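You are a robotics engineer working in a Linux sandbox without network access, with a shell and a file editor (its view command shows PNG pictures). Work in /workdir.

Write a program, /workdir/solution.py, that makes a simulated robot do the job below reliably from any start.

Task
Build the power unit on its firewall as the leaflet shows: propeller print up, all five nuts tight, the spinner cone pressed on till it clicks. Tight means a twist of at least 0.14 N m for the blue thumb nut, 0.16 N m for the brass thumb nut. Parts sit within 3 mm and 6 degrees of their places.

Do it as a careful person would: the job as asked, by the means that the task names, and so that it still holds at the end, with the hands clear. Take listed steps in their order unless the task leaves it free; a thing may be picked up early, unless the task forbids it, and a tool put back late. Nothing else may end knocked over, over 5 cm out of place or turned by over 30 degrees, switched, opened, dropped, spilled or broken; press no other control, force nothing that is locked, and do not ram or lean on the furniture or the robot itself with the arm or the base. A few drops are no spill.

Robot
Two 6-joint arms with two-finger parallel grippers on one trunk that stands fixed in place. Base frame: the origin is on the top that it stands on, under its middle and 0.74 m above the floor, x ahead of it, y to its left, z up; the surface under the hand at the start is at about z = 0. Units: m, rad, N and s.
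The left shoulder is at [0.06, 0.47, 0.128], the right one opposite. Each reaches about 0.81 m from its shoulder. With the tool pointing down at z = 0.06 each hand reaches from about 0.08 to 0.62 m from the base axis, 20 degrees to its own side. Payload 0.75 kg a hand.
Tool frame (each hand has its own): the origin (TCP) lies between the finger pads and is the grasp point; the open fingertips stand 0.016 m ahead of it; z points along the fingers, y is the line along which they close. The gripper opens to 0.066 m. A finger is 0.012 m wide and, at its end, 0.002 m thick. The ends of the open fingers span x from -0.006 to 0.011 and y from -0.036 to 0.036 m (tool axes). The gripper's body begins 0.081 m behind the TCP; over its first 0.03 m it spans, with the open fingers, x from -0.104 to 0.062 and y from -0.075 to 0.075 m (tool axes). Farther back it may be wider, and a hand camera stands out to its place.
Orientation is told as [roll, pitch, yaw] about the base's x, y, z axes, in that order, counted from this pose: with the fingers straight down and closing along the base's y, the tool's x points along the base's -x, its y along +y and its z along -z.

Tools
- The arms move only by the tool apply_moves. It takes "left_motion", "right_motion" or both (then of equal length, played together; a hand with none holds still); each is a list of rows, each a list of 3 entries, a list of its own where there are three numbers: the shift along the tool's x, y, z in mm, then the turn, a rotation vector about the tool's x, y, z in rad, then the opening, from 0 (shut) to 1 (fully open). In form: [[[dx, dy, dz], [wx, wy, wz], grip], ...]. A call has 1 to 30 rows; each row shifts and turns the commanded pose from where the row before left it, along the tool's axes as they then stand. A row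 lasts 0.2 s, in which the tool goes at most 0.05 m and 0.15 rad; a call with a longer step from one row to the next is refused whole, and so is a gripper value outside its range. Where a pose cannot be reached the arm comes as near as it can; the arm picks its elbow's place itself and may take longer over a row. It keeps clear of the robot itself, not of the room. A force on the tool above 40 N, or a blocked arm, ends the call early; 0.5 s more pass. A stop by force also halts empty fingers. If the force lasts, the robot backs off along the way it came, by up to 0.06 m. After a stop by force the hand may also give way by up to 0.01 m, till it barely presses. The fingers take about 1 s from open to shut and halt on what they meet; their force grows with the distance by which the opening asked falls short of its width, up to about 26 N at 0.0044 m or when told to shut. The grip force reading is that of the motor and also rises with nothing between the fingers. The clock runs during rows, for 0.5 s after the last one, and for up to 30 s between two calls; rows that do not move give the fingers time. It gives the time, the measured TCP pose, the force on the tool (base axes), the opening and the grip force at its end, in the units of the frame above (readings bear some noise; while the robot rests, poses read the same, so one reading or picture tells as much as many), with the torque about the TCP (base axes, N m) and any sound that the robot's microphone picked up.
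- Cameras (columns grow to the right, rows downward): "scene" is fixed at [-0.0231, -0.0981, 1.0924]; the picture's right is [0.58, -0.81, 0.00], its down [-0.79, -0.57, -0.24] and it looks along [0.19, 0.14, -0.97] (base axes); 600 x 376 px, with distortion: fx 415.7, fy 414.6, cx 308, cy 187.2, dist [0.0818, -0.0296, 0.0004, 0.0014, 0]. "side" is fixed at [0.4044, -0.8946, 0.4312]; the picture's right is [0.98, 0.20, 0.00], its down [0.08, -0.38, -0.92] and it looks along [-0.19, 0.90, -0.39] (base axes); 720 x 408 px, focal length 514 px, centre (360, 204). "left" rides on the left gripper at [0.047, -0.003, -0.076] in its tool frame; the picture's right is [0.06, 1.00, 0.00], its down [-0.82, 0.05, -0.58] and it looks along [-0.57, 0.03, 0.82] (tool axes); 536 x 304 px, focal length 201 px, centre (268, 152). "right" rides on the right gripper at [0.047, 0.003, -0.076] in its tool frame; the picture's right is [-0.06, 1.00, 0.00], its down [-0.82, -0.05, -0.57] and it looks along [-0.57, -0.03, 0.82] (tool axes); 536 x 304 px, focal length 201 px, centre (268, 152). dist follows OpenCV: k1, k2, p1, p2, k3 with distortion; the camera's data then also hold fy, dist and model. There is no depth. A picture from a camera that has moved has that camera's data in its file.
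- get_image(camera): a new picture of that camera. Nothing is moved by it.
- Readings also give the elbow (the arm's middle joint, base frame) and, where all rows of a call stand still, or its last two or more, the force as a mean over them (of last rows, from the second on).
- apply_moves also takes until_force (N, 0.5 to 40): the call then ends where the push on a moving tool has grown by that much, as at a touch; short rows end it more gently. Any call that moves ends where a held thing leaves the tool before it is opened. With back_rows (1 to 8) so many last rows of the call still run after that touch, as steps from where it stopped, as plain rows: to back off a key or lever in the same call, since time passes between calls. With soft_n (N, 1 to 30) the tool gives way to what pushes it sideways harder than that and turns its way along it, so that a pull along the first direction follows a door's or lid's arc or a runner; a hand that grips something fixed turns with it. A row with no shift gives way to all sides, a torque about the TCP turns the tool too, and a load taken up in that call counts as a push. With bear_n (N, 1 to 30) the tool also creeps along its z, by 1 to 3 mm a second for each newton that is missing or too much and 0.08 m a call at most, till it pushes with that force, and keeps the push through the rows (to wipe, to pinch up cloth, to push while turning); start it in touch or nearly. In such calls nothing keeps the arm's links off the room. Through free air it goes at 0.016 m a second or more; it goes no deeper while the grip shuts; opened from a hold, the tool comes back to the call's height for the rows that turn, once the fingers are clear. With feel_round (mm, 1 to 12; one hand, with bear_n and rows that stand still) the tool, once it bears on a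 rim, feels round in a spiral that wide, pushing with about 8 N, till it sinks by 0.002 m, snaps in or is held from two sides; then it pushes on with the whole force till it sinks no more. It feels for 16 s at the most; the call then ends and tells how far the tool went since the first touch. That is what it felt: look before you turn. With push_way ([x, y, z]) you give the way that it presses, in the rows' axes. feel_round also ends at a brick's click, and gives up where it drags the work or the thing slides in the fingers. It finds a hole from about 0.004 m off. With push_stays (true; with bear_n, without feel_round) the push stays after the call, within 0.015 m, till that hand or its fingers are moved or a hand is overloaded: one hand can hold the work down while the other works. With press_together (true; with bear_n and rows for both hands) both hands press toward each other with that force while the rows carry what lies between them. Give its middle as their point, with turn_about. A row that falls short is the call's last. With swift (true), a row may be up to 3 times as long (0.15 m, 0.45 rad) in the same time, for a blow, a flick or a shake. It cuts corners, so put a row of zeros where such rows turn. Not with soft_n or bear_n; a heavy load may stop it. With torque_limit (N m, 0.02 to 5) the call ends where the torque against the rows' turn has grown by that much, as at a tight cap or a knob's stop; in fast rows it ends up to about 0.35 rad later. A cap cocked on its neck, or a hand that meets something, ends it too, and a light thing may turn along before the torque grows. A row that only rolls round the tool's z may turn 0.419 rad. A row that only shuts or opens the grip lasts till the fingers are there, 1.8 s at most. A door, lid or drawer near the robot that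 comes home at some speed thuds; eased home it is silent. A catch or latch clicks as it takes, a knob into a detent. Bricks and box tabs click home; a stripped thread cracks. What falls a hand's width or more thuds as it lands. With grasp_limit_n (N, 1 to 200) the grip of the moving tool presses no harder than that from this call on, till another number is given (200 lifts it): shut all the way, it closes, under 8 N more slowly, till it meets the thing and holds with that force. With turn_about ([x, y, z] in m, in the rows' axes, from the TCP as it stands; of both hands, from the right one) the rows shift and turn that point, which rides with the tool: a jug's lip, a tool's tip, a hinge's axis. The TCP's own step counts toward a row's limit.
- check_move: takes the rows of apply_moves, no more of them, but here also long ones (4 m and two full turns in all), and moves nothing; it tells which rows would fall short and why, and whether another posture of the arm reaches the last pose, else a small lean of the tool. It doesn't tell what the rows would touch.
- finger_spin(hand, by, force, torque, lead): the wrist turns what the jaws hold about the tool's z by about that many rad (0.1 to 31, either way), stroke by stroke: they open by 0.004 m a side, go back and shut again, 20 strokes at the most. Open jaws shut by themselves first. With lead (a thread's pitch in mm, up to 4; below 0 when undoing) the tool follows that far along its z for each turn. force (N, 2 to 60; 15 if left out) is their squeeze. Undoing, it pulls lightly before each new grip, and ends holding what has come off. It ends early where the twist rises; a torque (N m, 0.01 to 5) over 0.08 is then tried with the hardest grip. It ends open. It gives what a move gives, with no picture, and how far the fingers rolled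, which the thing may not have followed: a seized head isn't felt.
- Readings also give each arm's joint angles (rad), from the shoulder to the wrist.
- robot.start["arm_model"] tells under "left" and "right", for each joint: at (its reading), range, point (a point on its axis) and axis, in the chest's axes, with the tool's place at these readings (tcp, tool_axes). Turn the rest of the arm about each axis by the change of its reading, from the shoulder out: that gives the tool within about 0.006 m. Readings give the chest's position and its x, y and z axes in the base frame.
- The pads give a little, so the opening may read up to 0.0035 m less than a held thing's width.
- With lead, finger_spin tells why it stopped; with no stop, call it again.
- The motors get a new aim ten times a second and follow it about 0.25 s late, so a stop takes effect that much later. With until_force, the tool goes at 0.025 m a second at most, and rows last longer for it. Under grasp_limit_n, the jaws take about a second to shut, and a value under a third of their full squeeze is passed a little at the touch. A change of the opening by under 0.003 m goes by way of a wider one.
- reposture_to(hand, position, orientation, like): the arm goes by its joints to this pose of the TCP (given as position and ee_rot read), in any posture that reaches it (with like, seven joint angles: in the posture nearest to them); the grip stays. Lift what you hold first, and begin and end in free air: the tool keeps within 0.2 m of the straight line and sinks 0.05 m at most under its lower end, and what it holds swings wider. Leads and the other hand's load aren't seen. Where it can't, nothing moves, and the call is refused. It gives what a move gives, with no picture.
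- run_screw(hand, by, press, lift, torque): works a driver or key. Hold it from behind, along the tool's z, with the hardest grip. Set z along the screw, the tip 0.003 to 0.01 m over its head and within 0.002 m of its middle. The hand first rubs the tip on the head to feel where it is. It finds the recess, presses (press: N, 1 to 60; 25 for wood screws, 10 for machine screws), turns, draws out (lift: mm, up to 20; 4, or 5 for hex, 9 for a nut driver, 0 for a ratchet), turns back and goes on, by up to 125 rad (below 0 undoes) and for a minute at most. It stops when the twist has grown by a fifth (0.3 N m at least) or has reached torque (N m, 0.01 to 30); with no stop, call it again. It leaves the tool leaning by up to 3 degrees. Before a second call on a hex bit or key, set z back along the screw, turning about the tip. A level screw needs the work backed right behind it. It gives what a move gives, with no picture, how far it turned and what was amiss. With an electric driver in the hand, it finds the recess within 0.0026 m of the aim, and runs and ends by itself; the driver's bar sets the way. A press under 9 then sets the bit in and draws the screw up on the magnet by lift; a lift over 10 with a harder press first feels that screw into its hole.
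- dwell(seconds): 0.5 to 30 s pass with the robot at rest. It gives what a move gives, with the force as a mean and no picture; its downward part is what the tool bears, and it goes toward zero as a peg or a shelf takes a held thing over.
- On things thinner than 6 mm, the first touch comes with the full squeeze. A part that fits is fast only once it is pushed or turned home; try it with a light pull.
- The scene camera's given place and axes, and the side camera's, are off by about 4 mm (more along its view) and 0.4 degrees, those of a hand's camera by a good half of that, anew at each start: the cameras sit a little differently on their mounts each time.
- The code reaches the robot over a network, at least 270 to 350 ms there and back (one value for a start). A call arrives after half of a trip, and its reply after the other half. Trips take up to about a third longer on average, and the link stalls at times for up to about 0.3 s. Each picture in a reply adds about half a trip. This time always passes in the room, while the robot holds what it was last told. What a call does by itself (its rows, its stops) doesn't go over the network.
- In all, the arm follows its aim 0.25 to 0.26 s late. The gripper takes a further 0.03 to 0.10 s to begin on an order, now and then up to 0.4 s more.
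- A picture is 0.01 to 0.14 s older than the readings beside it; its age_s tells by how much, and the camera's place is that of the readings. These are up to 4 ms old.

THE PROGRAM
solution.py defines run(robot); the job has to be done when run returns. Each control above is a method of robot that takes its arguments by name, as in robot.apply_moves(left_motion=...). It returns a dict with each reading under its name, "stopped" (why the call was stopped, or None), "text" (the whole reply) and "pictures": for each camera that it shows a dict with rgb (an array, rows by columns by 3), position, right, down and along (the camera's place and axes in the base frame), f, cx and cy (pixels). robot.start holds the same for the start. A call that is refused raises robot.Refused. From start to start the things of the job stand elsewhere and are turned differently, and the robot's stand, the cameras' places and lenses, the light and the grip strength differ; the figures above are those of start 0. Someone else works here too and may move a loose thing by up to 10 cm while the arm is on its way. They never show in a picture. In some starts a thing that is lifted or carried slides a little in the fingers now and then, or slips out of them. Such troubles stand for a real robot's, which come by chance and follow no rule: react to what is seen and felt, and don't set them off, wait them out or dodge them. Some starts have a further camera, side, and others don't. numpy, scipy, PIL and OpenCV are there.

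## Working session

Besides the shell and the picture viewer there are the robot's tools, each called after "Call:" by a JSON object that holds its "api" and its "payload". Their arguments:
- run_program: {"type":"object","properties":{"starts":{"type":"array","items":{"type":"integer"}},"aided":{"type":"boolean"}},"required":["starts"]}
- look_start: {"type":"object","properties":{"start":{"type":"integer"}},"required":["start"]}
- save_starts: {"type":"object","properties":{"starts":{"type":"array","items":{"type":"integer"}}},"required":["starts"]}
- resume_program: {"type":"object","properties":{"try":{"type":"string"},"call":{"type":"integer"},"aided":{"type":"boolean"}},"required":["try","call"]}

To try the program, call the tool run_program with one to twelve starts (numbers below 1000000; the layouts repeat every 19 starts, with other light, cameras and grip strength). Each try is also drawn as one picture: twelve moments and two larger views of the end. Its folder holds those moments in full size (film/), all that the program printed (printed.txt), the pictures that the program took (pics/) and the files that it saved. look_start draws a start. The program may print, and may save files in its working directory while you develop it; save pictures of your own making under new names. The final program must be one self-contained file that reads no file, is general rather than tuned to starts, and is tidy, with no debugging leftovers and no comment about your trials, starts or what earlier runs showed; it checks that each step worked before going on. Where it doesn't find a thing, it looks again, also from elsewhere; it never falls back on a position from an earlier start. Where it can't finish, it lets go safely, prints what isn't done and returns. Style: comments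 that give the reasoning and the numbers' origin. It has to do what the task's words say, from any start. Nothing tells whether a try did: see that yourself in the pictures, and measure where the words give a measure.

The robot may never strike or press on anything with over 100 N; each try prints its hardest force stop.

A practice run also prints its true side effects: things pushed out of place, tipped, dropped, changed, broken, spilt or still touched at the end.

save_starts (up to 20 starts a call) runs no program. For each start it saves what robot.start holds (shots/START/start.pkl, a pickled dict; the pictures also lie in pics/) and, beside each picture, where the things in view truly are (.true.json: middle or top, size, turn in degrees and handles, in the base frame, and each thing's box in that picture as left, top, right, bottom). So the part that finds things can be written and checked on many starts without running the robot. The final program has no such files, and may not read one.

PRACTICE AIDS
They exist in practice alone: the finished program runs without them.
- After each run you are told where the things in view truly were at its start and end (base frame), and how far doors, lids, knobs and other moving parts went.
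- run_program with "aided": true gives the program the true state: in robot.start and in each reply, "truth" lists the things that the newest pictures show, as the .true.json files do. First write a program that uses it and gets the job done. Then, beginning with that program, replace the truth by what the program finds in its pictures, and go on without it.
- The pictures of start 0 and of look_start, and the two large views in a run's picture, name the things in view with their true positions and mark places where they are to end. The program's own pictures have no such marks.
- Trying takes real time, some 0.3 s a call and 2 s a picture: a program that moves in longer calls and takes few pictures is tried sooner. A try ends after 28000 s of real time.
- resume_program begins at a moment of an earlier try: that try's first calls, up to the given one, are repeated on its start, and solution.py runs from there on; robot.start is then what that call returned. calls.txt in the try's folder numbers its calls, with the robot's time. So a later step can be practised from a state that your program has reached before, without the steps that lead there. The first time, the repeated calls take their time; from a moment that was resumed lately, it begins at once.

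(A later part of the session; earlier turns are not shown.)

```bash
cd /workdir && cat src/i_job.py
```

```text
# ------------------------------------------------------------------------------------------------
# The job.
# ------------------------------------------------------------------------------------------------
# The leaflet's steps. foot: the height down to which a part slides. For a nut also the height at
# which it is tight, and its thread's pitch.
Step = namedtuple("Step", "kind foot tight pitch", defaults=(None, None))
LEAFLET = [Step(SPACER, PLY_TOP), Step(MOTOR, 0.059), Step(BLUE_NUT, 0.068, 0.063, 0.0008),
           Step(BACKPLATE, 0.103), Step(PROPELLER, 0.107), Step(WASHER, 0.118),
           Step(BRASS_NUT, 0.129, 0.121, 0.00125), Step(CONE, 0.107)]


def doubt(kind, P, tool, shift, slide, pivot):
    """The covariance of a held part's pose: it is centred between the pads, known within shift along
    them, and may have slid down and pivoted about the line along which they close."""
    across = tool[:3, 1]
    lever = apply(P, kind.middle[:3, 3]) - apply(tool, PINCH)
    along_pads = np.eye(3) - np.outer(across, across)
    ways = [np.r_[slide * along_pads[2], 0, 0, 0], pivot * np.r_[np.cross(across, lever), across],
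            np.r_[0, 0, 0, (DEG + pivot) * P[:3, 2]]]
    cov = np.diag([0.2 * MM] * 3 + [0.3 * DEG] * 3) ** 2 + sum(np.outer(way, way) for way in ways)
    cov[:3, :3] += shift ** 2 * along_pads
    return cov


class Job:
    def __init__(self, robot):
        self.cell = Cell(robot)
        self.done = []

    # ---- Taking and leaving a part ----

    def check_hold(self, kind):
        # The pads give, so the opening reads about 1.5 mm less than the part's width.
        if abs(self.cell.working.opening + 0.0015 - kind.width) > 0.0035:
            raise Trouble(f"the fingers don't hold the {kind.name}")

    def take(self, part, carry):
        cell, arm, kind = self.cell, carry.arm, part.kind
        part.pose = carry.pick.M @ inverse(carry.hold)
        cell.travel(arm, carry.pick.high, spread(kind))
        arm.line(raised(carry.pick.M, min(0.03, arm.tool[2, 3] - carry.pick.M[2, 3])))
        fit = fit_part(kind, part.pose, np.diag([0.001, 0.001, 0.0003, DEG, DEG, DEG]) ** 2, [cell.look(arm)], (0.002, 0, 0))
        if fit.shares.max(initial=1 - len(fit.shares)) < 0.2:
            raise Trouble(f"the {kind.name} has been moved")
        target = apply(carry.pick.M, PINCH)
        arm.glide(PINCH, target + 0.006 * EZ, step=0.008)
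        arm.settle(PINCH, target, 0.001, 0.0012)
        if fingertips(kind, carry.pick.M) < 0.0015:
            arm.bear(1, 0.002)       # a thin part that lies flat is taken with the fingertips on the floor
        arm.set_grip(0)
        self.check_hold(kind)
        # The pads centre the part and set its axis along them.
        H = inverse(arm.tool) @ part.pose @ pose(kind.pinch * EZ)
        H = nudged(H, np.r_[0, -H[1, 3], 0, swing(H[:3, 2], unit(H[:3, 2] * [1, 0, 1]))])
        cell.held = part, H @ pose(-kind.pinch * EZ)
        arm.servo.add_load(kind.weight)
        cell.withdraw()
        self.check_hold(kind)

    def open_up(self, kind):
        """Eases the arm, opens the fingers where they are, and goes up."""
        arm = self.cell.working
        arm.rest_at(arm.tool)
        arm.set_grip(spread(kind, leaving=True))
        self.cell.withdraw()

    def let_go(self):
        cell, arm = self.cell, self.cell.working
        part, H = cell.held
        part.pose, cell.held = arm.tool @ H, None
        arm.servo.add_load(-part.kind.weight)
        self.open_up(part.kind)

    def gauge(self):
        """Measures how the part sits in the fingers. Gives its pose in the tool frame as the arm's
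        readings have it, which takes in what error is left in them here."""
        cell, arm = self.cell, self.cell.working
        part, H = cell.held
        self.check_hold(part.kind)
        view = cell.look(arm)
        P = view.tool @ H
        fit = fit_part(part.kind, P, doubt(part.kind, P, view.tool, 0.0004, 0.001, 0.5 * DEG), [view], (0.002, 0, 0))
        slid = fit_part(part.kind, P, doubt(part.kind, P, view.tool, 0.001, 0.005, 8 * DEG), [view], (0.008, 0.004, 0.002, 0, 0))
        if slid.merit > 1.15 * fit.merit + 2:
            fit = slid
        if fit.shares.max(initial=0) > 0.3:
            P = fit.pose
        cell.held = part, inverse(view.tool) @ P
        return inverse(arm.tool) @ P

    def put_down(self, carry):
        """Sets the held part on the free spot that the carry ends at."""
        cell, arm = self.cell, carry.arm
        cell.travel(arm, carry.put.high)
        part, H = cell.held[0], self.gauge()
        lowest = apply(carry.put.M @ H, part.kind.points)[:, 2].min()
        M = raised(carry.put.M, max(apply(carry.goal, part.kind.points)[:, 2].min() - lowest, -0.001))
        arm.line(raised(M, 0.015))
        arm.glide(PINCH, apply(M, PINCH) + 0.003 * EZ)
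        arm.bear(2, 0.008)
        self.let_go()
        part.pose = raised(part.pose, floor_at(part.middle) - apply(part.pose, part.kind.points)[:, 2].min())

    # ---- Putting a part on its pin ----

    def thread(self, carry):
        """Lowers the held part over its pin till it bears on its seat. If it stands on the pin's end
        instead, it is measured anew, and then aimed a little to one side after another."""
        cell, arm, goal = self.cell, carry.arm, carry.goal
        kind = cell.held[0].kind
        top = pin_top(kind)
        cell.travel(arm, carry.put.high)
        for aside in np.vstack([np.zeros((2, 3)), ring(0.0012, 0, 4)]):
            H = self.gauge()
            foot, xy = H[:3, 3], (goal[:3, 3] + aside)[:2]
            if tilt_of(arm.tool @ H) > 15 * DEG:
                raise Trouble(f"the {kind.name} has turned in the fingers")
            arm.line(pose([*xy, top + 0.011], goal[:3, :3]) @ inverse(H))
            # Going on downward keeps each joint on the same side of its friction.
            for above in (0.007, 0.004, 0.003, 0.003, 0.003):
                at = apply(arm.tool, foot)
                if length(at[:2] - xy) < 0.0004 and at[2] < top + 0.0055:
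                    break
                arm.glide(foot, np.r_[xy, np.clip(at[2] - 0.001, top + 0.002, top + above)])
            arm.glide(foot, np.r_[xy, top - 0.006], free=False)
            if self.press_home(kind, foot, goal):
                return
            self.check_hold(kind)
            cell.withdraw()
        raise Trouble(f"the {kind.name} does not go on")

    def press_home(self, kind, foot, goal):
        """Tells whether the part, which has just been led on to its pin, has gone all the way down."""
        def left():
            return apply(arm.tool, foot)[2] - goal[2, 3]

        arm, entered = self.cell.working, pin_top(kind) - 0.003 - goal[2, 3]
        if left() > entered:
            arm.bear(3, 0.006)
            if left() > entered:
                return False
        arm.heard = ""
        if left() > 0.012:
            arm.glide(foot, goal[:3, 3] + 0.005 * EZ, free=False)
        if kind is CONE:
            for newtons in (6, 12, 20, 30):
                if "snap" not in arm.heard and "click" not in arm.heard:
                    arm.bear(newtons, left() + 0.003)
            return "snap" in arm.heard or "click" in arm.heard
        for newtons in (2, 6):
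            arm.bear(newtons, left() + 0.003)
            # Fingertips that reach below a thin part's foot may meet what it goes on first.
            if left() < 0.002 + max(0.0045 - kind.pinch, 0):
                self.check_hold(kind)
                return True
        return False

    def on_pin(self, part):
        """Looks at a part that should be on its pin. Gives the pose that it has there, or None."""
        cov = np.diag([0.0006, 0.0006, 0.003, DEG, DEG, 3 * DEG]) ** 2
        views = [self.cell.look(self.cell.working)]
        for more in (2, 0):
            fit = fit_part(part.kind.on_pin, part.pose, cov, views, (0.004, 0.002, 0, 0))
            if fit.shares.max(initial=0) > 0.4 and length(difference(fit.pose, part.pose)[:2]) < 0.002:
                return fit.pose
            views += [view for _ in range(more) for view in self.cell.visit(part.middle, 0.2, part)]
        return None

    def plan(self, part, goal, moves):
        """The next carry for a part, and whether it ends on the pin. A steep lean is precise enough
        for a pin only as a last resort, so at first the part is rather handed on to the other arm."""
        for slack in (0, 0.003, 0.007):
            planner = Planner(self.cell, part, slack)
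            if carry := planner.direct(goal, (26 if moves < 2 else 40) * DEG):
                return carry, True
            if carry := planner.aside(goal):
                return carry, False
            if carry := planner.direct(goal, 40 * DEG):
                return carry, True
        raise Trouble(f"no hand can take the {part.kind.name} where it lies")

    def fit(self, part, goal):
        """Brings a part to its goal: by way of free spots if it has to be set upright or handed on."""
        cell, moves, mishaps, upset = self.cell, 0, 0, False
        while mishaps < 7 and moves < 8:
            try:
                if upset and self.recover(goal):
                    return
                upset = False
                cell.inspect(part)
                carry, final = self.plan(part, goal, moves)
                self.take(part, carry)
                if not final:
                    self.put_down(carry)
                    moves += 1
                    continue
                self.thread(carry)
                self.let_go()
                # It was felt going home. If it doesn't show there, it must not show nearby either.
                part.pose = carry.goal
                seen = self.on_pin(part)
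                if seen is not None or not cell.hunt(part, goal[:3, 3], surveys=0):
                    part.pose, part.fitted = carry.goal if seen is None else seen, True
                    return
                mishaps += 1
            except Trouble as trouble:
                print(f"{trouble}; trying again")
                mishaps, upset = mishaps + 1, True
        raise Hopeless(f"the {part.kind.name} could not be put on")

    def recover(self, goal):
        """Gets the working hand back up into free air, empty. Tells whether the part that it held has
        slid on to its goal by itself."""
        cell, arm = self.cell, self.cell.working
        if not cell.held:
            if arm and arm.grip < 0.05:
                arm.set_grip(arm.opening + 0.012 if arm.opening > 0.005 else 0.02)
            if arm:
                cell.withdraw()
            return False
        part, H = cell.held
        part.pose = arm.tool @ H
        if arm.opening > 0.005:
            cell.withdraw()
            carry = Planner(cell, part).aside(goal, [(0, arm, None, inverse(H))])
            if not carry:
                raise Hopeless(f"there is no place to put the {part.kind.name} down")
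            self.put_down(carry)
            return False
        cell.held, fell_from = None, part.middle
        arm.servo.add_load(-part.kind.weight)
        cell.withdraw()
        if cell.hunt(part, fell_from, surveys=0) or length((fell_from - goal[:3, 3])[:2]) > 0.02:
            return False
        part.pose = goal
        part.pose = self.on_pin(part)
        part.fitted = part.pose is not None
        return part.fitted

    # ---- Tightening a nut ----

    def tighten(self):
        """Turns on in small steps while the twist rises. The wrist's friction adds up to 0.06 N m to
        its reading, and the fingers slip at about 0.3 N m, well before a thread strips."""
        arm, most = self.cell.working, 0.0
        for _ in range(8):
            arm.roll(0.06, step=0.03)
            most = max(most, arm.twist)
            if most >= 0.27:
                break
        return most >= 0.225

    def spin_down(self, nut, step):
        """Turns a nut, stroke by stroke, till it is tight."""
        def regrip(roll):
            arm.rest_at(raised(unrolled, nut.pose[2, 3] - start) @ pose(R=turn(arm.rolled * EZ)))
            arm.set_grip(nut.kind.width + 0.005)
            arm.roll(roll - arm.rolled, torque_limit=0.2)
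            arm.set_grip(0)
            self.check_hold(nut.kind)

        cell, start = self.cell, nut.pose[2, 3]
        arm, stance = Planner(cell, nut).over_nut()
        cell.travel(arm, stance.high, spread(nut.kind, leaving=True))
        arm.line(raised(stance.M, 0.015))
        cell.look(arm)
        target = apply(stance.M, NUT_GRIP)
        arm.glide(NUT_GRIP, target + 0.005 * EZ)
        arm.settle(NUT_GRIP, target, 0.0008, 0.0015)
        unrolled = stance.M @ pose(R=turn(-arm.rolled * EZ))
        # The last joint turns about 3 rad either way.
        regrip(-2.8)
        for _ in range(int((step.foot - step.tight) / step.pitch * 2 * np.pi / 5.6) + 7):
            before = arm.rolled
            free = arm.roll(2.8 - before, torque_limit=0.12)
            nut.pose[2, 3] = max(nut.pose[2, 3] - (arm.rolled - before) / (2 * np.pi) * step.pitch, step.tight)
            regrip(-2.8 if free else -0.9)
            if not free and self.tighten():
                arm.roll(-0.03)      # unwinds the wrist's spring
                self.open_up(nut.kind)
                return
        raise Trouble(f"a {nut.kind.name} does not get tight")

    def screw(self, nut, step):
        for attempt in range(4):
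            xy = STUDS[length(STUDS - nut.pose[:2, 3]).argmin()] if nut.kind is BLUE_NUT else np.zeros(2)
            nut.pose = pose([*xy, np.clip(nut.pose[2, 3], step.tight, step.foot)])
            try:
                if attempt:
                    self.recover(nut.pose)
                self.spin_down(nut, step)
                seen = self.on_pin(nut)
                nut.pose = nut.pose if seen is None else seen
                if seen is None or seen[2, 3] < step.tight + 0.0025:
                    return
                print(f"a {nut.kind.name} is stiff but not down; trying again")
            except Trouble as trouble:
                print(f"{trouble}; trying again")
        raise Hopeless(f"a {nut.kind.name} could not be tightened")

    # ---- The whole ----

    def do(self, step):
        def leftness(point):
            return np.subtract(*(length((point - arm.shoulder)[:2]) for arm in reversed(cell.arms)))

        cell, kind = self.cell, step.kind
        parts = [part for part in cell.parts if part.kind is kind]
        # The leaflet shows the blades across the stand, and the cone's slots go over the blades.
        yaw = {PROPELLER: np.pi / 2, CONE: bearing(self.part(PROPELLER).pose[:3, 0]) if kind is CONE else 0}.get(kind, 0)
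        goals = [pose([*xy, step.foot], turn(yaw * EZ)) for xy in (STUDS if kind.count == 4 else [(0, 0)])]
        # The part that lies farthest to the left goes on the stud that is farthest to the left.
        for goal in sorted(goals, key=lambda goal: -leftness(goal[:3, 3])):
            self.fit(max((part for part in parts if not part.fitted),
                         key=lambda part: -1 if part.pose is None else leftness(part.middle)), goal)
        for nut in sorted(parts, key=lambda nut: leftness(nut.middle)) if step.pitch else ():
            self.screw(nut, step)
        self.done.append(step)

    def part(self, kind):
        return next(part for part in self.cell.parts if part.kind is kind)

    def build(self):
        cell = self.cell
        views = cell.calibrate()
        for _ in range(2):
            views += cell.survey()
            cell.refresh(views)
            if all(part.pose is not None for part in cell.parts):
                break
        for step in LEAFLET:
            self.do(step)

    def leave(self):
        """Lets go of whatever is still held, low over what lies below it, and takes the hands away."""
        cell, arm = self.cell, self.cell.working
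        if cell.held:
            for _ in range(2):
                arm.bear(3, 0.075)
            self.let_go()
        cell.park()


def run(robot):
    job = Job(robot)
    for task in (job.build, job.leave):
        try:
            task()
        except (Trouble, Hopeless) as trouble:
            print(f"Stopped: {trouble}.")
    left = [step.kind.name for step in LEAFLET if step not in job.done]
    print("Not done: " + ", ".join(left) + "." if left else "The power unit is built.")
```

```bash
cd /workdir && cat src/d_view.py src/e_room.py
```

```text
# ------------------------------------------------------------------------------------------------
# Pictures. Each one is matched to the board's ruling and the firewall's edges to get its true pose.
# ------------------------------------------------------------------------------------------------
def sample(image, uv):
    """The image at fractional pixel positions, 0 outside it."""
    flat = uv.reshape(-1, 2).astype(np.float32)
    grid = np.vstack([flat, np.zeros((1024 - len(flat) % 1024, 2), np.float32)]).reshape(-1, 1024, 2)
    values = cv2.remap(image, grid, None, cv2.INTER_LINEAR)
    return values.reshape((-1,) + image.shape[2:])[:len(flat)].reshape(uv.shape[:-1] + image.shape[2:])


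def blur(image, sigma):
    return cv2.GaussianBlur(image, (0, 0), sigma)


def peaks(profiles, offsets):
    """The place, to a fraction of a step, and the height of each row's maximum (0 at a row's end)."""
    i, k = profiles[:, 1:-1].argmax(1) + 1, np.arange(len(profiles))
    a, b, c = profiles[k, i - 1], profiles[k, i], profiles[k, i + 1]
    between = np.clip(0.5 * (a - c) / np.minimum(a - 2 * b + c, -1e-9), -0.5, 0.5)
    return offsets[i] + between * (offsets[1] - offsets[0]), b * ((b >= a) & (b >= c))


def _ruling():
    """Points on the board's lines with the lines' directions, but for those under the stand."""
    rows = [(x, y, 0, 1) for x in np.arange(-3, 4) * GRID for y in np.arange(-0.43, 0.431, 0.01)]
    rows += [(x, y, 1, 0) for y in np.arange(-8, 9) * GRID for x in np.arange(-0.155, 0.156, 0.01)]
    rows = np.array(rows) + np.r_[BOARD_MIDDLE, 0, 0]
    rows = rows[(abs(rows[:, :2]) > BASE_HALF + 0.01).any(1)]
    return np.c_[rows[:, :2], np.full(len(rows), BOARD_TOP)], np.c_[rows[:, 2:], np.zeros(len(rows))]


def _ply_edges():
    """Points on the firewall's outline, anticlockwise, but for those under its two clamps."""
    points, ways = [], []
    for k in range(4):
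        out, way = heading(k * np.pi / 2), heading((k + 1) * np.pi / 2)
        for s in np.arange(-0.048, 0.049, 0.004):
            if k % 2 == 0 or abs(s) > 0.014:
                points.append(out * PLY_HALF + way * s + PLY_TOP * EZ)
                ways.append(way)
    return np.array(points), np.array(ways)


RULING, PLY_EDGES = _ruling(), _ply_edges()


class View:
    """A hand camera's picture with the camera's true pose C."""

    def __init__(self, picture, C):
        self.rgb, self.C = picture["rgb"].astype(np.float32), C
        self.f, self.centre = picture["f"], np.array([picture["cx"], picture["cy"]]) - 0.5
        self.size = np.array(self.rgb.shape[1::-1])
        self.hidden = np.zeros(self.rgb.shape[:2], np.uint8)

    def hide_fingers(self, tool, width):
        for side in (1, -1):
            outline = cv2.convexHull(self.project(apply(tool, finger_points(width, side))).astype(np.float32))
            cv2.fillConvexPoly(self.hidden, outline.round().astype(np.int32), 1)
        self.hidden = cv2.dilate(self.hidden, np.ones((5, 5), np.uint8))

    def project(self, points, C=None):
        C = self.C if C is None else C
        local = (points - C[:3, 3]) @ C[:3, :3]
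        return local[..., :2] / np.maximum(local[..., 2:], 1e-3) * self.f + self.centre

    def ray(self, uv):
        local = (np.asarray(uv, float) - self.centre) / self.f
        return np.concatenate([local, np.ones(local.shape[:-1] + (1,))], -1) @ self.C[:3, :3].T

    def on_plane(self, uv, z):
        ray = self.ray(uv)
        return self.C[:3, 3] + ray * ((z - self.C[2, 3]) / np.minimum(ray[..., 2:], -1e-3))

    def shows(self, uv, margin=2):
        inside = ((uv > margin) & (uv < self.size - 1 - margin)).all(-1)
        at = np.clip(uv + 0.5, 0, self.size - 1).astype(int)
        return inside & (self.hidden[at[..., 1], at[..., 0]] == 0)

    @cached_property
    def features(self):
        """Images, by name, that depend little on the light: the table and the board count as grey."""
        uv = np.mgrid[4:self.size[0]:8, 4:self.size[1]:8].reshape(2, -1).T
        xy, colours = self.on_plane(uv, 0)[:, :2], self.rgb[uv[:, 1], uv[:, 0]]
        grey = self.shows(uv) & (xy > WORK_AREA[0]).all(1) & (xy < WORK_AREA[1]).all(1) & (colours.min(1) > 45)
        r, g, b = cv2.split(blur(self.rgb, 0.5) / (np.median(colours[grey], axis=0) if grey.sum() > 30 else 130))
        light, window = np.log((r + g + b) / 3 + 0.15), np.ones((11, 11), np.uint8)
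        return {"light": light, "dark": -light, "blue": (b - r) / (b + r + 0.15),
                "yellow": (g - b) / (g + b + 0.15), "red": (r - g) / (r + g + 0.15),
                "pit": cv2.morphologyEx(light, cv2.MORPH_BLACKHAT, window),
                "gleam": cv2.morphologyEx(light, cv2.MORPH_TOPHAT, window)}

    def across(self, image, points, ways, reach, along):
        """Profiles of the image across projected lines: those points that show, their pixels,
        the pixel normals (to the right of the way, seen from above), the offsets, the profiles."""
        uv = self.project(points)
        keep = self.shows(uv) & (length(points - self.C[:3, 3]) < 0.55)
        points, uv = points[keep], uv[keep]
        tangent = unit(self.project(points + ways[keep] * MM) - uv)
        normal = np.c_[-tangent[:, 1], tangent[:, 0]]
        offsets = np.arange(-reach - 1, reach + 1.01, 0.5)
        grid = (uv[:, None, None] + offsets[:, None, None] * normal[:, None, None]
                + np.arange(-along, along + 1)[:, None] * tangent[:, None, None])
        return points, uv, normal, offsets, sample(image, grid).mean(2)


class BoardMatch:
    """Finds a view's camera pose from the ruling and the firewall, starting from a prediction."""

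    def __init__(self, view):
        self.view = view
        # The ruling is thin, a few percent lighter than the grey board: a top-hat of the log image.
        grey = blur(np.log(view.rgb.mean(2) + 8), 0.8)
        lines = grey - cv2.morphologyEx(grey, cv2.MORPH_OPEN, np.ones((9, 9), np.uint8))
        smooth = np.log(blur(view.rgb, 1) + 8)
        tint = smooth - smooth.mean(2, keepdims=True)
        plain = (smooth.mean(2) > np.log(70)) & (abs(tint).max(2) < 0.15) & (view.hidden == 0)
        self.plain = cv2.erode(plain.astype(np.uint8), np.ones((7, 7), np.uint8))
        self.lines = np.clip(lines - cv2.blur(lines, (15, 15)), -0.06, 0.06) * self.plain
        self.wood = blur(view.rgb[..., :2].mean(2) - view.rgb[..., 2], 0.6)

    def _matches(self, reach):
        points, uv, normal, offsets, profiles = self.view.across(self.lines, *RULING, reach, 4)
        where, height = peaks(profiles, offsets)
        keep = height > 0.008
        found = [points[keep], normal[keep], (uv + where[:, None] * normal)[keep], np.minimum(height[keep] / 0.03, 1)]
        points, uv, normal, offsets, profiles = self.view.across(self.wood, *PLY_EDGES, reach + 0.5, 2)
        where, height = peaks(profiles[:, :-2] - profiles[:, 2:], offsets[1:-1])
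        keep = (height > 12) & self.view.shows(uv + (reach + 2) * normal) & self.view.shows(uv - (reach + 2) * normal)
        edges = [points[keep], normal[keep], (uv + where[:, None] * normal)[keep], np.ones(keep.sum())]
        return [np.concatenate(pair) for pair in zip(found, edges)]

    def _refine(self, C, predicted, firmness, reaches):
        view = self.view
        for reach in reaches:
            view.C = C
            points, normal, uv, weight = self._matches(reach)
            for _ in range(3):
                error = ((view.project(points, C) - uv) * normal).sum(1)
                J = np.array([((view.project(points, nudged(C, d)) - uv) * normal).sum(1) - error
                              for d in 1e-5 * np.eye(6)]).T / 1e-5
                # 0.6 px of noise a point, and next to no say for points that are far off.
                W = weight / (1 + (error / max(reach / 2, 0.7)) ** 2) ** 2 / 0.6 ** 2
                information, slope = J.T @ (J * W[:, None]), J.T @ (W * error)
                step = -np.linalg.solve(information + firmness, slope + firmness @ difference(C, predicted))
                C = nudged(C, step)
        off = difference(C, predicted)
        support = (weight * np.exp(-2 * error ** 2)).sum()
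        return support - min(off @ firmness @ off, 100) / 2, support, weight.sum(), C, information, slope + information @ step

    def _guesses(self, predicted, cov):
        """The likeliest of many poses drawn about the prediction, by a blurred copy of the lines."""
        view = self.view
        soft = blur(np.maximum(self.lines, 0), 1.5)
        soft = (soft - cv2.blur(soft, (17, 17))) * self.plain
        edge = length(np.dstack([cv2.Sobel(blur(self.wood, 1.5), -1, *d) for d in ((1, 0), (0, 1))]))
        edge = np.minimum(edge / 100, 1) * 0.02
        draws = np.random.default_rng(0).multivariate_normal(np.zeros(6), cov, 2500, method="eigh")
        poses = np.array([nudged(predicted, x) for x in draws])
        scores = np.zeros(len(poses))
        for image, points in ((soft, RULING[0][::2]), (edge, PLY_EDGES[0][::2])):
            points = points[(abs(view.project(points, predicted) - view.centre) < view.centre + 20).all(1)]
            local = (points - poses[:, None, :3, 3]) @ poses[:, :3, :3]
            scores += sample(image, local[..., :2] / np.maximum(local[..., 2:], 1e-3) * view.f + view.centre).sum(1)
        return list(poses[np.argsort(-scores)[:6]])

    def fit(self, predicted, cov, guesses=None):
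        """Sets the view's pose; gives what Calibration.add needs, or None if the match is poor."""
        firmness = np.linalg.inv(cov)
        sure = np.sqrt(np.trace(cov[:3, :3])) / 0.15 + np.sqrt(np.trace(cov[3:, 3:])) < 3 / self.view.f
        if sure:
            fits = [self._refine(predicted, predicted, firmness, (3, 2, 1.5))]
        else:
            guesses = guesses or [predicted] + self._guesses(predicted, cov)
            fits = [self._refine(C, predicted, firmness, (6, 4, 3, 2, 1.5)) for C in guesses]
        _, support, total, C, information, slope = max(fits, key=lambda fit: fit[0])
        self.quality = sure, support, total
        good = support > (15 if sure else 70) and support > 0.65 * total
        self.view.C = C if good else predicted
        return (C, information, slope) if good else None

    def first_fit(self, predicted, cov):
        """As fit, while the stand's place is not yet known: the ruling repeats, so the search starts
        from a square of wood in a dark frame."""
        view, step = self.view, 0.004
        axis = np.arange(-0.3, 0.3, step)
        plane = np.stack(np.meshgrid(axis, axis, [PLY_TOP], indexing="ij"), -1)[:, :, 0]
        wood = sample(np.clip(self.wood / (view.rgb.mean(2) + 20) * 5 - 0.5, 0, 1), view.project(plane))
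        inner, outer = int(2 * PLY_HALF / step) | 1, int(0.14 / step) | 1
        fill = cv2.blur(wood, (inner, inner))
        score = fill - (cv2.blur(wood, (outer, outer)) * outer ** 2 - fill * inner ** 2) / (outer ** 2 - inner ** 2)
        if score.max() < 0.45:
            return None
        C = nudged(predicted, np.r_[-plane[np.unravel_index(score.argmax(), score.shape)][:2], 0, 0, 0, 0])
        orbit = np.vstack([np.cross(np.eye(3), C[:3, 3] - PLY_TOP * EZ).T, np.eye(3)])    # round the firewall
        spread = orbit @ orbit.T * 0.045 ** 2 + np.diag([0.003] * 3 + [0.002] * 3) ** 2
        return self.fit(predicted, cov, [C] + self._guesses(C, spread))


# ------------------------------------------------------------------------------------------------
# Keeping clear. A solid is a row: the middle and the half sides of an upright box, a radius that is
# added round it sideways, and a padding added all round. That covers boxes, posts and balls.
# ------------------------------------------------------------------------------------------------
def box(low, high):
    return np.r_[np.add(low, high) / 2, np.subtract(high, low) / 2, 0, 0]


def post(xy, radius, top, padding=0.0):
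    return np.r_[xy[:2], top / 2, 0, 0, top / 2, radius, padding]


def ball_solids(balls):
    return np.c_[balls[:, :3], np.zeros((len(balls), 4)), balls[:, 3]]


# A loose part may be moved unseen, so the hands travel above the tallest: the motor ends at 0.09 m.
HIGH = 0.1
CLUTTER = box((-1, -1, 0), (1, 1, HIGH - 0.017))


FLOORS = 4       # the first so many solids: the table, the board, the stand's base and the firewall


def fixed_solids(arms):
    solids = [box((-1, -1, -0.1), (1, 1, 0)), box((*(BOARD_MIDDLE - BOARD_HALF), 0), (*(BOARD_MIDDLE + BOARD_HALF), BOARD_TOP)),
              box((*-BASE_HALF, 0), (*BASE_HALF, BASE_TOP)), box((-PLY_HALF, -PLY_HALF, 0), (PLY_HALF, PLY_HALF, PLY_TOP))]
    solids += [box((0.36, -1, 0), (1, 1, 1)), box((-1, 0.635, 0), (1, 1, 1))]               # the walls
    solids += [post((0, side * 0.056), 0.012, 0.044) for side in (1, -1)]                   # the clamps
    solids += [post(xy, 0.003, STUD_TOP) for xy in STUDS] + [post(xy, 0.003, 0.029) for xy in PEGS]
    solids += [post(xy, radius, top) for xy in RESTS for radius, top in ((0.009, REST_TOP), (0.003, 0.034))]
    # The leaflet leans back by 28 degrees; it may stand some centimetres to either side.
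    solids += [box((0.165 + 0.53 * z, -0.28, z), (0.4, 0.28, z + 0.03)) for z in np.arange(0, 0.28, 0.03)]
    # The robot refuses to come within about 0.02 m of its own feet and of its mast, which leans back.
    for arm in arms:
        solids += [post(arm.shoulder, 0.068, 0.155, 0.028), post(arm.shoulder, 0.098, 0.018, 0.02)]
    mast = arms[0].cal.foot()[:3, 3]
    solids += [post(mast, 0.045, 0.04, 0.012), post(mast, 0.028, 0.1, 0.02), post(mast - 0.02 * EX, 0.025, 0.6, 0.02)]
    return np.array(solids)


def clearance(balls, solids):
    """The least gap between any of the balls (x, y, z, radius) and any of the solids."""
    def gaps(points, solids):
        out = np.maximum(abs(points[:, None] - solids[:, :3]) - solids[:, 3:6], 0)
        return np.hypot(np.maximum(np.hypot(out[..., 0], out[..., 1]) - solids[:, 6], 0), out[..., 2]) - solids[:, 7]
    low, high = balls[:, :3].min(0), balls[:, :3].max(0)
    near = (abs(solids[:, :3] - (low + high) / 2) < (high - low) / 2 + solids[:, 3:6] + 0.06 + balls[:, 3].max()
            + solids[:, 6:].sum(1, keepdims=True)).all(1)
    return (gaps(balls[:, :3], solids[near]) - balls[:, 3:]).min(initial=0.06)


def hand_balls(width, load=np.zeros((0, 4))):
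    """The hand and its load as balls in the tool frame. Their radii are the margin that the hand's
    pose calls for: 1.5 mm at the fingertips, and 2.5 degrees about them."""
    points = np.vstack([finger_points(width, 1), finger_points(width, -1), BODY])
    return np.vstack([np.c_[points, 0.0015 + 0.044 * length(points - TIP)], load])


def placed(M, balls):
    return np.c_[apply(M, balls[:, :3]), balls[:, 3]]


def arm_clearance(arm, q, balls, solids):
    """The gap of the hand's balls and of the arm at the joints q. The upper arm ends in a corner
    0.06 m behind the elbow, which is what comes nearest to a wall."""
    M, points, axes = arm.chain.links(q + arm.cal.offsets(q))
    corner = points[1] + turn(-0.2 * axes[1]) @ (points[2] - points[1])
    links = np.c_[[corner, points[2], points[3], (points[3] + points[4]) / 2, points[4]], np.full(5, 0.04)]
    foot = arm.cal.foot()
    return min(clearance(placed(foot @ M, balls), solids), clearance(placed(foot, links), solids))


def route(arm, goal, balls, solids):
    """Joint angles to run through on the way to goal: the lowest way that keeps clear, so that
    what is carried has not far to fall. Both ends may lie nearer to things than the rest."""
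    def lifted(q, z):
        M = arm.cal.tool(q)
        inward = unit((arm.shoulder - M[:3, 3]) * [1, 1, 0])
        for share in (0, 0.5, 1, 2, -0.5):
            rise = max(z - M[2, 3], 0)
            up = arm.joints(pose(rise * (EZ + share * inward)) @ M, q)
            if up is not None:
                return up
        return q

    def worst(knots):
        stations = np.concatenate([np.linspace(a, b, int(abs(b - a) @ REACH_PER_JOINT / 0.02) + 2)[1:]
                                   for a, b in zip([arm.q] + knots, knots)])
        from_ends = [np.maximum(0, abs(stations - end) @ REACH_PER_JOINT - 0.02) for end in (arm.q, goal)]
        wanted = np.minimum(0.015, np.minimum(ends[0] + 0.1 * from_ends[0], ends[1] + 0.1 * from_ends[1]))
        least = 0.0
        for q, gap in zip(stations, wanted):
            least = min(least, arm_clearance(arm, q, balls, solids) - gap)
            if least < best[0]:
                break
        return least

    ends = [min(arm_clearance(arm, q, balls, solids), 0.01) - 0.002 for q in (arm.q, goal)]
    lowest = min(arm.cal.tool(q)[2, 3] for q in (arm.q, goal))
    ways = [lambda: [goal]] + [lambda z=z: [lifted(arm.q, z), lifted(goal, z), goal]
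                               for z in np.arange(lowest + 0.03, 0.3, 0.035)]
    # Last resort: draw the arm in to a middling posture, and swing and roll it there.
    ways.append(lambda: [lifted(arm.q, 0.2)] + [np.r_[q[0], -0.25, 1.7, 0, 1.75, q[5]] for q in (arm.q, goal)]
                + [lifted(goal, 0.2), goal])
    best = -np.inf, None
    for way in ways:
        knots = way()
        best = max(best, (worst(knots), knots), key=lambda pair: pair[0])
        if best[0] >= 0:
            break
    if best[0] < -0.012:
        raise NoWay(f"no clear way for the {arm.side} arm")
    return best[1]


REACH_PER_JOINT = np.array([0.45, 0.45, 0.35, 0.2, 0.2, 0.12])      # the hand's travel per radian, about


def strain(q):
    """A cost for postures in which the arm is imprecise or has little room left."""
    return (6 * max(0.8 - q[2], 0) + 2 * max(q[2] - 2.2, 0) + 2 * max(0.7 - q[4], 0) + 2 * max(q[4] - 2, 0)
            + 0.3 * abs(q[3]) + 0.1 * abs(q[5]) + 2 * max(abs(q[5]) - 2.6, 0))


def viewpoints(arm, point, solids, distance, elevation=58 * DEG):
    """Postures from which the camera sees the point between the open fingers, one for each side
    that allows it: (cost, the camera's bearing, joints)."""
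    found, balls, all_solids = [], hand_balls(OPEN), np.vstack([solids, CLUTTER])
    for yaw in np.arange(0, 2 * np.pi, 30 * DEG):
        for extra, (farther, steeper, off_axis) in enumerate(
                [(0, 0, 32), (0, 0, 15), (0.03, 10, 38), (0.04, -12, 15), (0.07, 15, 38), (0.1, 0, 20)]):
            up = min(elevation + steeper * DEG, 85 * DEG)
            M = hand_pose(np.zeros(3), yaw, np.pi / 2 - up - off_axis * DEG)
            sight = np.sin(up) * EZ - np.cos(up) * heading(yaw)
            M[:3, 3] = point + (distance + farther) * sight - M[:3, :3] @ arm.cal.eye()[:3, 3]
            M = raised(M, max(HIGH - apply(M, TIP)[2], 0))
            q = arm.joints(M)
            if q is not None and arm_clearance(arm, q, balls, all_solids) > 0.008:
                blocked = clearance(np.c_[point + np.outer(np.arange(0.03, 0.2, 0.015), sight), np.zeros(12)], solids) < 0.004
                found.append((0.35 * extra + 0.5 * strain(q) + 2 * blocked, yaw, q))
                break
    return found
```

```bash
cd /workdir && cat src/f_parts.py
```

```text
# ------------------------------------------------------------------------------------------------
# The parts. Each has its frame at the middle of its foot, with z along its hole; sizes are in mm.
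# In a picture a part is a few convex pieces, whose outlines show as steps in one feature image.
# ------------------------------------------------------------------------------------------------
# step: inside less outside, for a plain edge (signed unless either is set; 0 for a piece that only
# hides others). face: 0 for a body; 1 or -1 for a mark that shows from above its top or below its
# foot; GLINT for the bright streak along a metal part that lies on its side.
Piece = namedtuple("Piece", "points feature step face either hole", defaults=(0, False, False))
GLINT = 2
# A patch that gives a part away: above this level in a feature, so many mm^2 large, so high up.
Clue = namedtuple("Clue", "feature level least most height")


def lathe(*profile, at=(0, 0), n=24):
    return MM * (np.vstack([ring(radius, z, n) for radius, z in profile]) + [*at, 0])


def ball_ring(count, radius, z, size):
    return MM * np.c_[ring(radius, z, count), np.full(count, size)]


def holes(radius, top):
    return [Piece(lathe((radius, z), n=16), "light", -0.4, face, hole=True) for z, face in ((top, 1), (0, -1))]


@dataclass(eq=False)
class Kind:
    name: str
    count: int
    pieces: list
    clues: list
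    balls: np.ndarray        # its bulk, for keeping clear of it
    pinch: float             # how high above its foot the fingers hold it
    width: float             # its width there
    symmetry: int = 0        # it looks the same so many times in a turn; 0 if round
    resting: tuple = ()      # the tilts (degrees), other than upright, in which it lies on a level floor
    leaning: tuple = ()      # about those in which it leans on something, such as the board's edge
    reversible: bool = False
    weight: float = 0.0      # N, where it matters to the arm

    def __post_init__(self):
        self.points = np.vstack([piece.points for piece in self.pieces])
        self.radius, self.height = length(self.points[:, :2]).max(), self.points[:, 2].max()
        self.middle = pose(self.height / 2 * EZ)

    @cached_property
    def on_pin(self):
        """The same with a stud or the shaft in its hole, which then doesn't look black."""
        return replace(self, pieces=[piece for piece in self.pieces if not piece.hole])


def _spacer():
    pieces = [Piece(lathe((6.5, 0), (6.5, 25)), "light", 0.15, either=True), *holes(2.3, 25)]
    pieces += [Piece(lathe((6.5, z)), "light", 0.15, face, True) for z, face in ((25, 1), (0, -1))]
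    pieces += [Piece(lathe((2, 0), (2, 25), n=8), "light", 0.3, GLINT)]
    return Kind("spacer", 4, pieces, [Clue("pit", 0.45, 4, 70, 25), Clue("gleam", 0.3, 30, 250, 10)],
                np.vstack([ball_ring(1, 0, z, 7.5) for z in (5, 12.5, 20)]), 0.015, 0.013, resting=(90,), reversible=True)


def _nut(name, count, radius, collar, hole, feature, step):
    # Coloured edges show about 0.4 mm inside their true place.
    pieces = [Piece(lathe((radius - 0.5, 3.8), (radius - 0.5, 11.7)), feature, step), *holes(hole, 11.7),
              Piece(lathe((collar, 0), (collar, 3.8)), feature, step)]
    pieces += [Piece(lathe((r, z)), "light", 0.2, face, True)
               for r, z, face in ((radius - 0.2, 11.7, 1), (radius - 0.2, 3.8, -1), (collar, 0, -1))]
    return Kind(name, count, pieces, [Clue(feature, step, 0.8 * radius ** 2, 9 * radius ** 2, 8)],
                ball_ring(8, radius - 5, 6.5, 6), 0.008, 2 * radius * MM, resting=(90, 180), leaning=(40, 140))


def _motor():
    pieces = [Piece(lathe((20.5, 32.6), (20.5, 34.8), (12, 43)), "red", 0.25, 1),
              Piece(lathe((20.5, 4), (20.5, 33)), "light", 0), Piece(lathe((4, 43), (4, 78), n=8), "light", 0)]
    pieces += [Piece(lathe((8, 0), (8, 3.2), at=xy / MM, n=16), "light", -0.2) for xy in STUDS]
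    bar = MM * np.array([[x, y, z] for x in (-52, 52) for y in (-6.1, 6.1) for z in (0, 3.2)])
    pieces += [Piece(bar @ turn(side * np.pi / 4 * EZ), "light", -0.2) for side in (1, -1)]
    arms = [placed(pose(R=turn(np.pi / 4 * EZ)), ball_ring(4, radius, 0, 8)) for radius in (28, 40, 53)]
    balls = [ball_ring(6, 9, 22, 13), ball_ring(1, 0, 33, 14)] + [ball_ring(1, 0, z, 5) for z in (50, 58, 66, 74)]
    return Kind("motor", 1, pieces, [Clue("red", 0.35, 400, 3000, 35)], np.vstack(arms + balls), 0.026, 0.042, 4,
                leaning=(12,), weight=2.3)


def _disc(name, radius, thickness, step, either, clues):
    balls = [ball_ring(int(r), r, thickness - 4, 4) for r in np.arange(radius - 3, 4, -7)]
    pieces = [Piece(lathe((radius, 0), (radius, thickness), n=36), "light", step, either=either)]
    return Kind(name, 1, pieces, clues, np.vstack(balls), thickness / 2 * MM, 2 * radius * MM,
                leaning=(15,), reversible=True)


def _propeller():
    # Along a blade: the distance from the hub, the half width, and how far the twist lifts one edge.
    blade = np.array([[11, 6.7, 1], [30, 9.9, 2.6], [50, 12.7, 2.6], [75, 13.9, 1.7], [105, 12, 1.2],
                      [124, 8.9, 1], [135, 4.6, 1], [141, 0.5, 0]])
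    edges = MM * np.array([[x, side * y, 5.5 + side * lift] for x, y, lift in blade for side in (1, -1)])
    pieces = [Piece(edges * [side, side, 1], "blue", -0.08) for side in (1, -1)]
    pieces += [Piece(lathe((11.3, 0), (11.3, 11)), "blue", -0.08), *holes(3.7, 11)]
    x = np.arange(-135, 136, 9)
    balls = MM * np.c_[x, 0 * x, np.full(len(x), 5.5), np.interp(abs(x), *blade.T[:2]).clip(8)]
    return Kind("propeller", 1, pieces, [Clue("yellow", 0.08, 3000, 8000, 6)], balls, 0.006, 0.022, 2, leaning=(8,))


def _cone():
    profile = [(24.4, 0), (23.5, 12), (21.6, 22), (18.7, 30), (15.3, 38), (11.2, 45), (6.7, 51), (1.5, 54)]
    # A slot for the blades, 24 wide and 12 high, runs through its foot along x and leaves two skirts.
    skirt = MM * np.array([[r * np.sin(a), r * np.cos(a), z] for r, z in profile[:2]
                           for a in np.linspace(-1, 1, 9) * np.arccos(12 / r)])
    pieces = [Piece(lathe(*profile[1:]), "yellow", 0.25)]
    pieces += [Piece(skirt * [1, side, 1], "yellow", 0.25) for side in (1, -1)]
    balls = [ball_ring(10, 18, 7, 8), ball_ring(1, 0, 20, 23), ball_ring(1, 0, 44, 13)]
    return Kind("cone", 1, pieces, [Clue("yellow", 0.45, 900, 4500, 22)], np.vstack(balls), 0.016, 0.048, 2,
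                resting=(118,), leaning=(20,))


SPACER, MOTOR, PROPELLER, CONE = _spacer(), _motor(), _propeller(), _cone()
BLUE_NUT = _nut("blue nut", 4, 10, 6.5, 2.2, "blue", 0.2)
BRASS_NUT = _nut("brass nut", 1, 12.5, 7.8, 3.8, "yellow", 0.14)
BACKPLATE = _disc("backplate", 25.5, 4, -0.2, False, [Clue("dark", 0.15, 1200, 3200, 3)])
WASHER = _disc("washer", 11, 3, 0.12, True, [Clue("gleam", 0.15, 60, 500, 3), Clue("pit", 0.2, 15, 120, 3)])
KINDS = [MOTOR, CONE, PROPELLER, BLUE_NUT, BACKPLATE, BRASS_NUT, WASHER, SPACER]      # the plainest to see first


@dataclass(eq=False)
class Part:
    kind: Kind
    pose: np.ndarray = None      # None while its place is unknown
    fitted: bool = False         # it sits in its place in the unit

    @property
    def middle(self):
        return apply(self.pose, self.kind.middle[:3, 3])

    @property
    def balls(self):
        return np.zeros((0, 4)) if self.pose is None else placed(self.pose, self.kind.balls)


def outline(kind, P, view):
    """Where the part's edges would show at the pose P. For each piece that shows: the piece, points
    along its outline (part frame), their pixels, and the outward normals there."""
    eye = apply(inverse(P), view.C[:3, 3])
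    hulls = []
    for piece in kind.pieces:
        if abs(P[2, 2]) < 0.5 if piece.face == GLINT else piece.face * (unit(eye - piece.points[0])[2] - 0.3 * piece.face) >= 0:
            uv = view.project(apply(P, piece.points))
            order = cv2.convexHull(uv.astype(np.float32), returnPoints=False).ravel()
            order = np.r_[order, order[0]]
            sides = np.diff(uv[order], axis=0)
            hulls.append((piece, piece.points[order], uv[order], unit(sides[:, ::-1] * [1, -1]), length(sides)))
    for piece, points, uv, normals, sides in hulls:
        if piece.step and len(sides) > 2:
            ends = np.r_[0, np.cumsum(sides)]
            count = int(np.clip(ends[-1] / 2.5, 12, 60))
            i, t = np.divmod(np.interp((np.arange(count) + 0.5) / count * ends[-1], ends, np.arange(len(ends))), 1)
            i = i.astype(int)
            points = points[i] + t[:, None] * (points[i + 1] - points[i])
            at, normals = view.project(apply(P, points)), normals[i]
            keep = view.shows(at + 1.5 * normals) & view.shows(at - 1.5 * normals)
            for other, _, corners, out, _ in hulls:
                if other is not piece and other.face == piece.face == 0:
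                    keep &= ((at + normals) @ out.T - (corners[:-1] * out).sum(1)).max(1) > 0
            if keep.any():
                yield piece, points[keep], at[keep], normals[keep]


# merit: edge points found less a share of those missed; shares: the share found, for each view that
# has the part in sight; cov: of the pose of its middle.
Fit = namedtuple("Fit", "pose merit shares cov")


def fit_part(kind, prior, cov, views, reaches=(0.004, 0.002, 0, 0), guess=None):
    """Fits a part to the edges in the views, given a prior pose with the covariance of the shift and
    turn of its middle. Edges are sought within each of the reaches (m) in turn, 1.5 px at least."""
    start, firmness = prior @ kind.middle, np.linalg.inv(cov)
    M = start if guess is None else guess @ kind.middle
    for reach in reaches:
        P = M @ inverse(kind.middle)
        rows, merit, shares = [np.zeros((0, 9))], 0.0, []
        for view in views:
            span = max(1.5, reach * view.f / length(M[:3, 3] - view.C[:3, 3]))
            offsets = np.arange(-np.ceil(span) - 1.5, np.ceil(span) + 1.6, 0.5)
            found = []
            for piece, points, uv, normals in outline(kind, P, view):
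                profiles = sample(view.features[piece.feature], uv[:, None] + offsets[:, None] * normals[:, None])
                steps = (profiles[:, :-4] - profiles[:, 4:]) / piece.step
                error, height = peaks((abs(steps) if piece.either else steps) / (1 + (offsets[2:-2] / span) ** 2 / 4), offsets[2:-2])
                strength = np.clip(height, 0, 1)
                world = apply(P, points)
                local = (world - view.C[:3, 3]) @ view.C[:3, :3]
                slope = np.c_[normals, -(normals * local[:, :2]).sum(1) / local[:, 2]] * view.f / local[:, 2:] @ view.C[:3, :3].T
                rows.append(np.c_[slope, np.cross(world - M[:3, 3], slope), error, strength ** 2, np.full(len(uv), span)])
                found.append(strength * np.exp(-error ** 2))
            found = np.concatenate(found + [[]])
            if len(found) >= 10:
                merit += max((found - 0.3).sum(), 0)
                shares.append(found.mean())
        J, (error, weight, span) = np.split(np.vstack(rows), [6], axis=1)[0], np.vstack(rows)[:, 6:].T
        step = np.zeros(6)
        for _ in range(3):
            # 1 px of noise a point, as neighbours err alike, and next to no say for those far off.
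            W = weight / (1 + ((J @ step - error) / (0.7 * span)) ** 2) ** 2
            H = J.T @ (J * W[:, None]) + firmness
            step = np.linalg.solve(H, J.T @ (W * error) - firmness @ difference(M, start))
        M = nudged(M, step)
    return Fit(M @ inverse(kind.middle), merit, np.array(shares), np.linalg.inv(H))


def tilt_of(P):
    return np.arccos(np.clip(P[2, 2], -1, 1))


def on_floor(kind, xy, R, floor):
    """The pose in which a part with the axes R has its middle over xy and touches a level floor."""
    return pose(np.r_[xy[:2] - (R @ kind.middle[:3, 3])[:2], floor - (kind.points @ R[2]).min()], R)


LEVEL = np.diag([0.01, 0.01, 0.00012, 0.2 * DEG, 0.2 * DEG, 0.5]) ** 2     # of a part that stands flat
LOOSE = np.diag([0.01, 0.01, 0.004, 0.3, 0.3, 0.5]) ** 2


def best_fit(kind, guesses, views):
    """The best fit from several (pose, covariance). Only the likeliest few are seen through."""
    wide = min(0.004 + 0.15 * kind.radius, 0.012)
    rough = [(fit_part(kind, P, cov, views, (wide, wide / 2, 0.002)), P, cov) for P, cov in guesses]
    rough.sort(key=lambda item: -item[0].merit)
    return max((fit_part(kind, P, cov, views, (0.003, 0.002, 0, 0), fit.pose) for fit, P, cov in rough[:3]),
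               key=lambda fit: fit.merit)


def streak(P, view):
    """How much brighter than its sides and ends the glint along a lying spacer is (log of the light)."""
    side = unit(np.cross(P[:3, 2], P[:3, 3] - view.C[:3, 3]))
    line = apply(P, np.outer(np.r_[-6, 3:23:3, 31] * MM, EZ))
    light = sample(view.features["light"], view.project(line + np.arange(-9, 10)[:, None, None] * MM * side))
    along, beyond = light[:, 1:-1], light[5:-5, [0, -1]].max(1)
    return np.minimum(np.median(along[5:-5] - np.maximum(along[:-10], along[10:]), axis=1), along[5:-5].mean(1) - beyond).max()


def recognise(kind, xy, views):
    """How a part of this kind lies near xy, if there is one. It counts as lying on the level unless
    leaning explains the pictures clearly better."""
    floors = set(floor_at(np.r_[xy[:2], 0] + np.vstack([ring(0, 0, 1), ring(0.009, 0, 8)])))
    steps = int(kind.radius / 0.009) + 3
    spins = [turn(2 * np.pi / kind.symmetry * k / steps * EZ) for k in range(steps)] if kind.symmetry else [np.eye(3)]

    def attitudes(tilt):
        ways = [0] if tilt == 180 else range(0, 180 if kind.reversible and tilt == 90 else 360, 30 if kind.reversible else 45)
        return [turn(way * DEG * EZ) @ turn(tilt * DEG * EY) @ R for way in ways for R in spins[::2]]

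    def rolling(R):
        return LEVEL + np.outer(*[np.r_[0, 0, 0, 0.5 * R[:, 2]]] * 2) + np.diag([0, 0, 0.0004, DEG, DEG, 0]) ** 2 * (abs(R[2, 2]) < 0.9)

    best = best_fit(kind, [(on_floor(kind, xy, R, z), LEVEL) for z in floors for R in spins], views)
    if kind.resting:
        other = best_fit(kind, [(on_floor(kind, xy, R, z), rolling(R)) for z in floors
                                for tilt in kind.resting for R in attitudes(tilt)], views)
        best = max(best, other, key=lambda fit: fit.merit)
    if kind.leaning and REST_TOP not in floors:
        other = best_fit(kind, [(best.pose, LOOSE)] + [(on_floor(kind, xy, R, min(floors)), LOOSE)
                                                       for tilt in kind.leaning for R in attitudes(tilt)], views)
        if other.merit > 1.1 * best.merit + 2 and other.pose[:3, 2] @ best.pose[:3, 2] < np.cos(4 * DEG):
            best = other
    if kind is SPACER and abs(best.pose[2, 2]) < 0.5 and views:
        # Its sides mirror the table and hardly show, which the glint makes up for.
        best = best._replace(shares=best.shares + np.clip(np.mean([streak(best.pose, view) for view in views]), 0, 0.3))
    return best


SURE = 0.58      # parts that are there show 0.6 to 0.95 of their edges; other things 0.5 at most


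def sureness(fit):
    """The share of its edges found in the better half of the views; others may be blocked."""
    return np.sort(fit.shares)[len(fit.shares) // 2 - (len(fit.shares) == 2):].mean() if len(fit.shares) else 0.0


def clue_places(kind, views):
    """Places at which the views show a clue to this kind of part, the most steadily seen first."""
    places = []
    for view in views:
        for clue in kind.clues:
            mask = (view.features[clue.feature] > clue.level) & (view.hidden == 0)
            _, _, stats, middles = cv2.connectedComponentsWithStats(mask.astype(np.uint8))
            points = view.on_plane(middles[1:], clue.height * MM)
            for floor in (BOARD_TOP, BASE_TOP, PLY_TOP):
                higher = view.on_plane(middles[1:], floor + clue.height * MM)
                points = np.where(floor_at(higher)[:, None] >= floor, higher, points)
            sight = points - view.C[:3, 3]
            depth = sight @ view.C[:3, 2]
            area = stats[1:, 4] * (depth / view.f / MM) ** 2 * depth / length(sight)
            keep = (area > clue.least) & (area < clue.most) & (length(sight) < 0.42) & (unit(sight)[:, 2] < -0.5)
            places += list(points[keep & (points[:, :2] > WORK_AREA[0]).all(1) & (points[:, :2] < WORK_AREA[1]).all(1), :2])
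    places, groups = np.array(places).reshape(-1, 2), []
    near = length(places[:, None] - places) < 0.005 + 0.3 * kind.radius
    while near.any():
        group = near[near.sum(1).argmax()].copy()
        groups.append(np.r_[np.median(places[group], axis=0), BOARD_TOP, group.sum()])
        near[group], near[:, group] = False, False
    groups = np.array(groups).reshape(-1, 4)
    chances = sum(view.shows(view.project(groups[:, :3])) & (length(groups[:, :3] - view.C[:3, 3]) < 0.42) for view in views)
    return [group[:2] for group in groups[np.argsort(-groups[:, 3] / (chances + 2))]]


def best_views(views, point, count=4):
    """The views that have a point in plain sight: near ones first, and from different sides."""
    def cost(view):
        sight = point - view.C[:3, 3]
        return length(sight) * (2 + unit(sight)[2] + sum(max(unit(sight) @ way - 0.85, 0) * 3 for way in ways))

    left = [view for view in views if (point - view.C[:3, 3]) @ view.C[:3, 2] > 0.03
            and length(point - view.C[:3, 3]) < 0.45 and view.shows(view.project(point + ring(0.004, 0, 4)), 4).all()]
    chosen, ways = [], []
    while left and len(chosen) < count:
        chosen.append(min(left, key=cost))
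        left.remove(chosen[-1])
        ways.append(unit(point - chosen[-1].C[:3, 3]))
    return chosen
```

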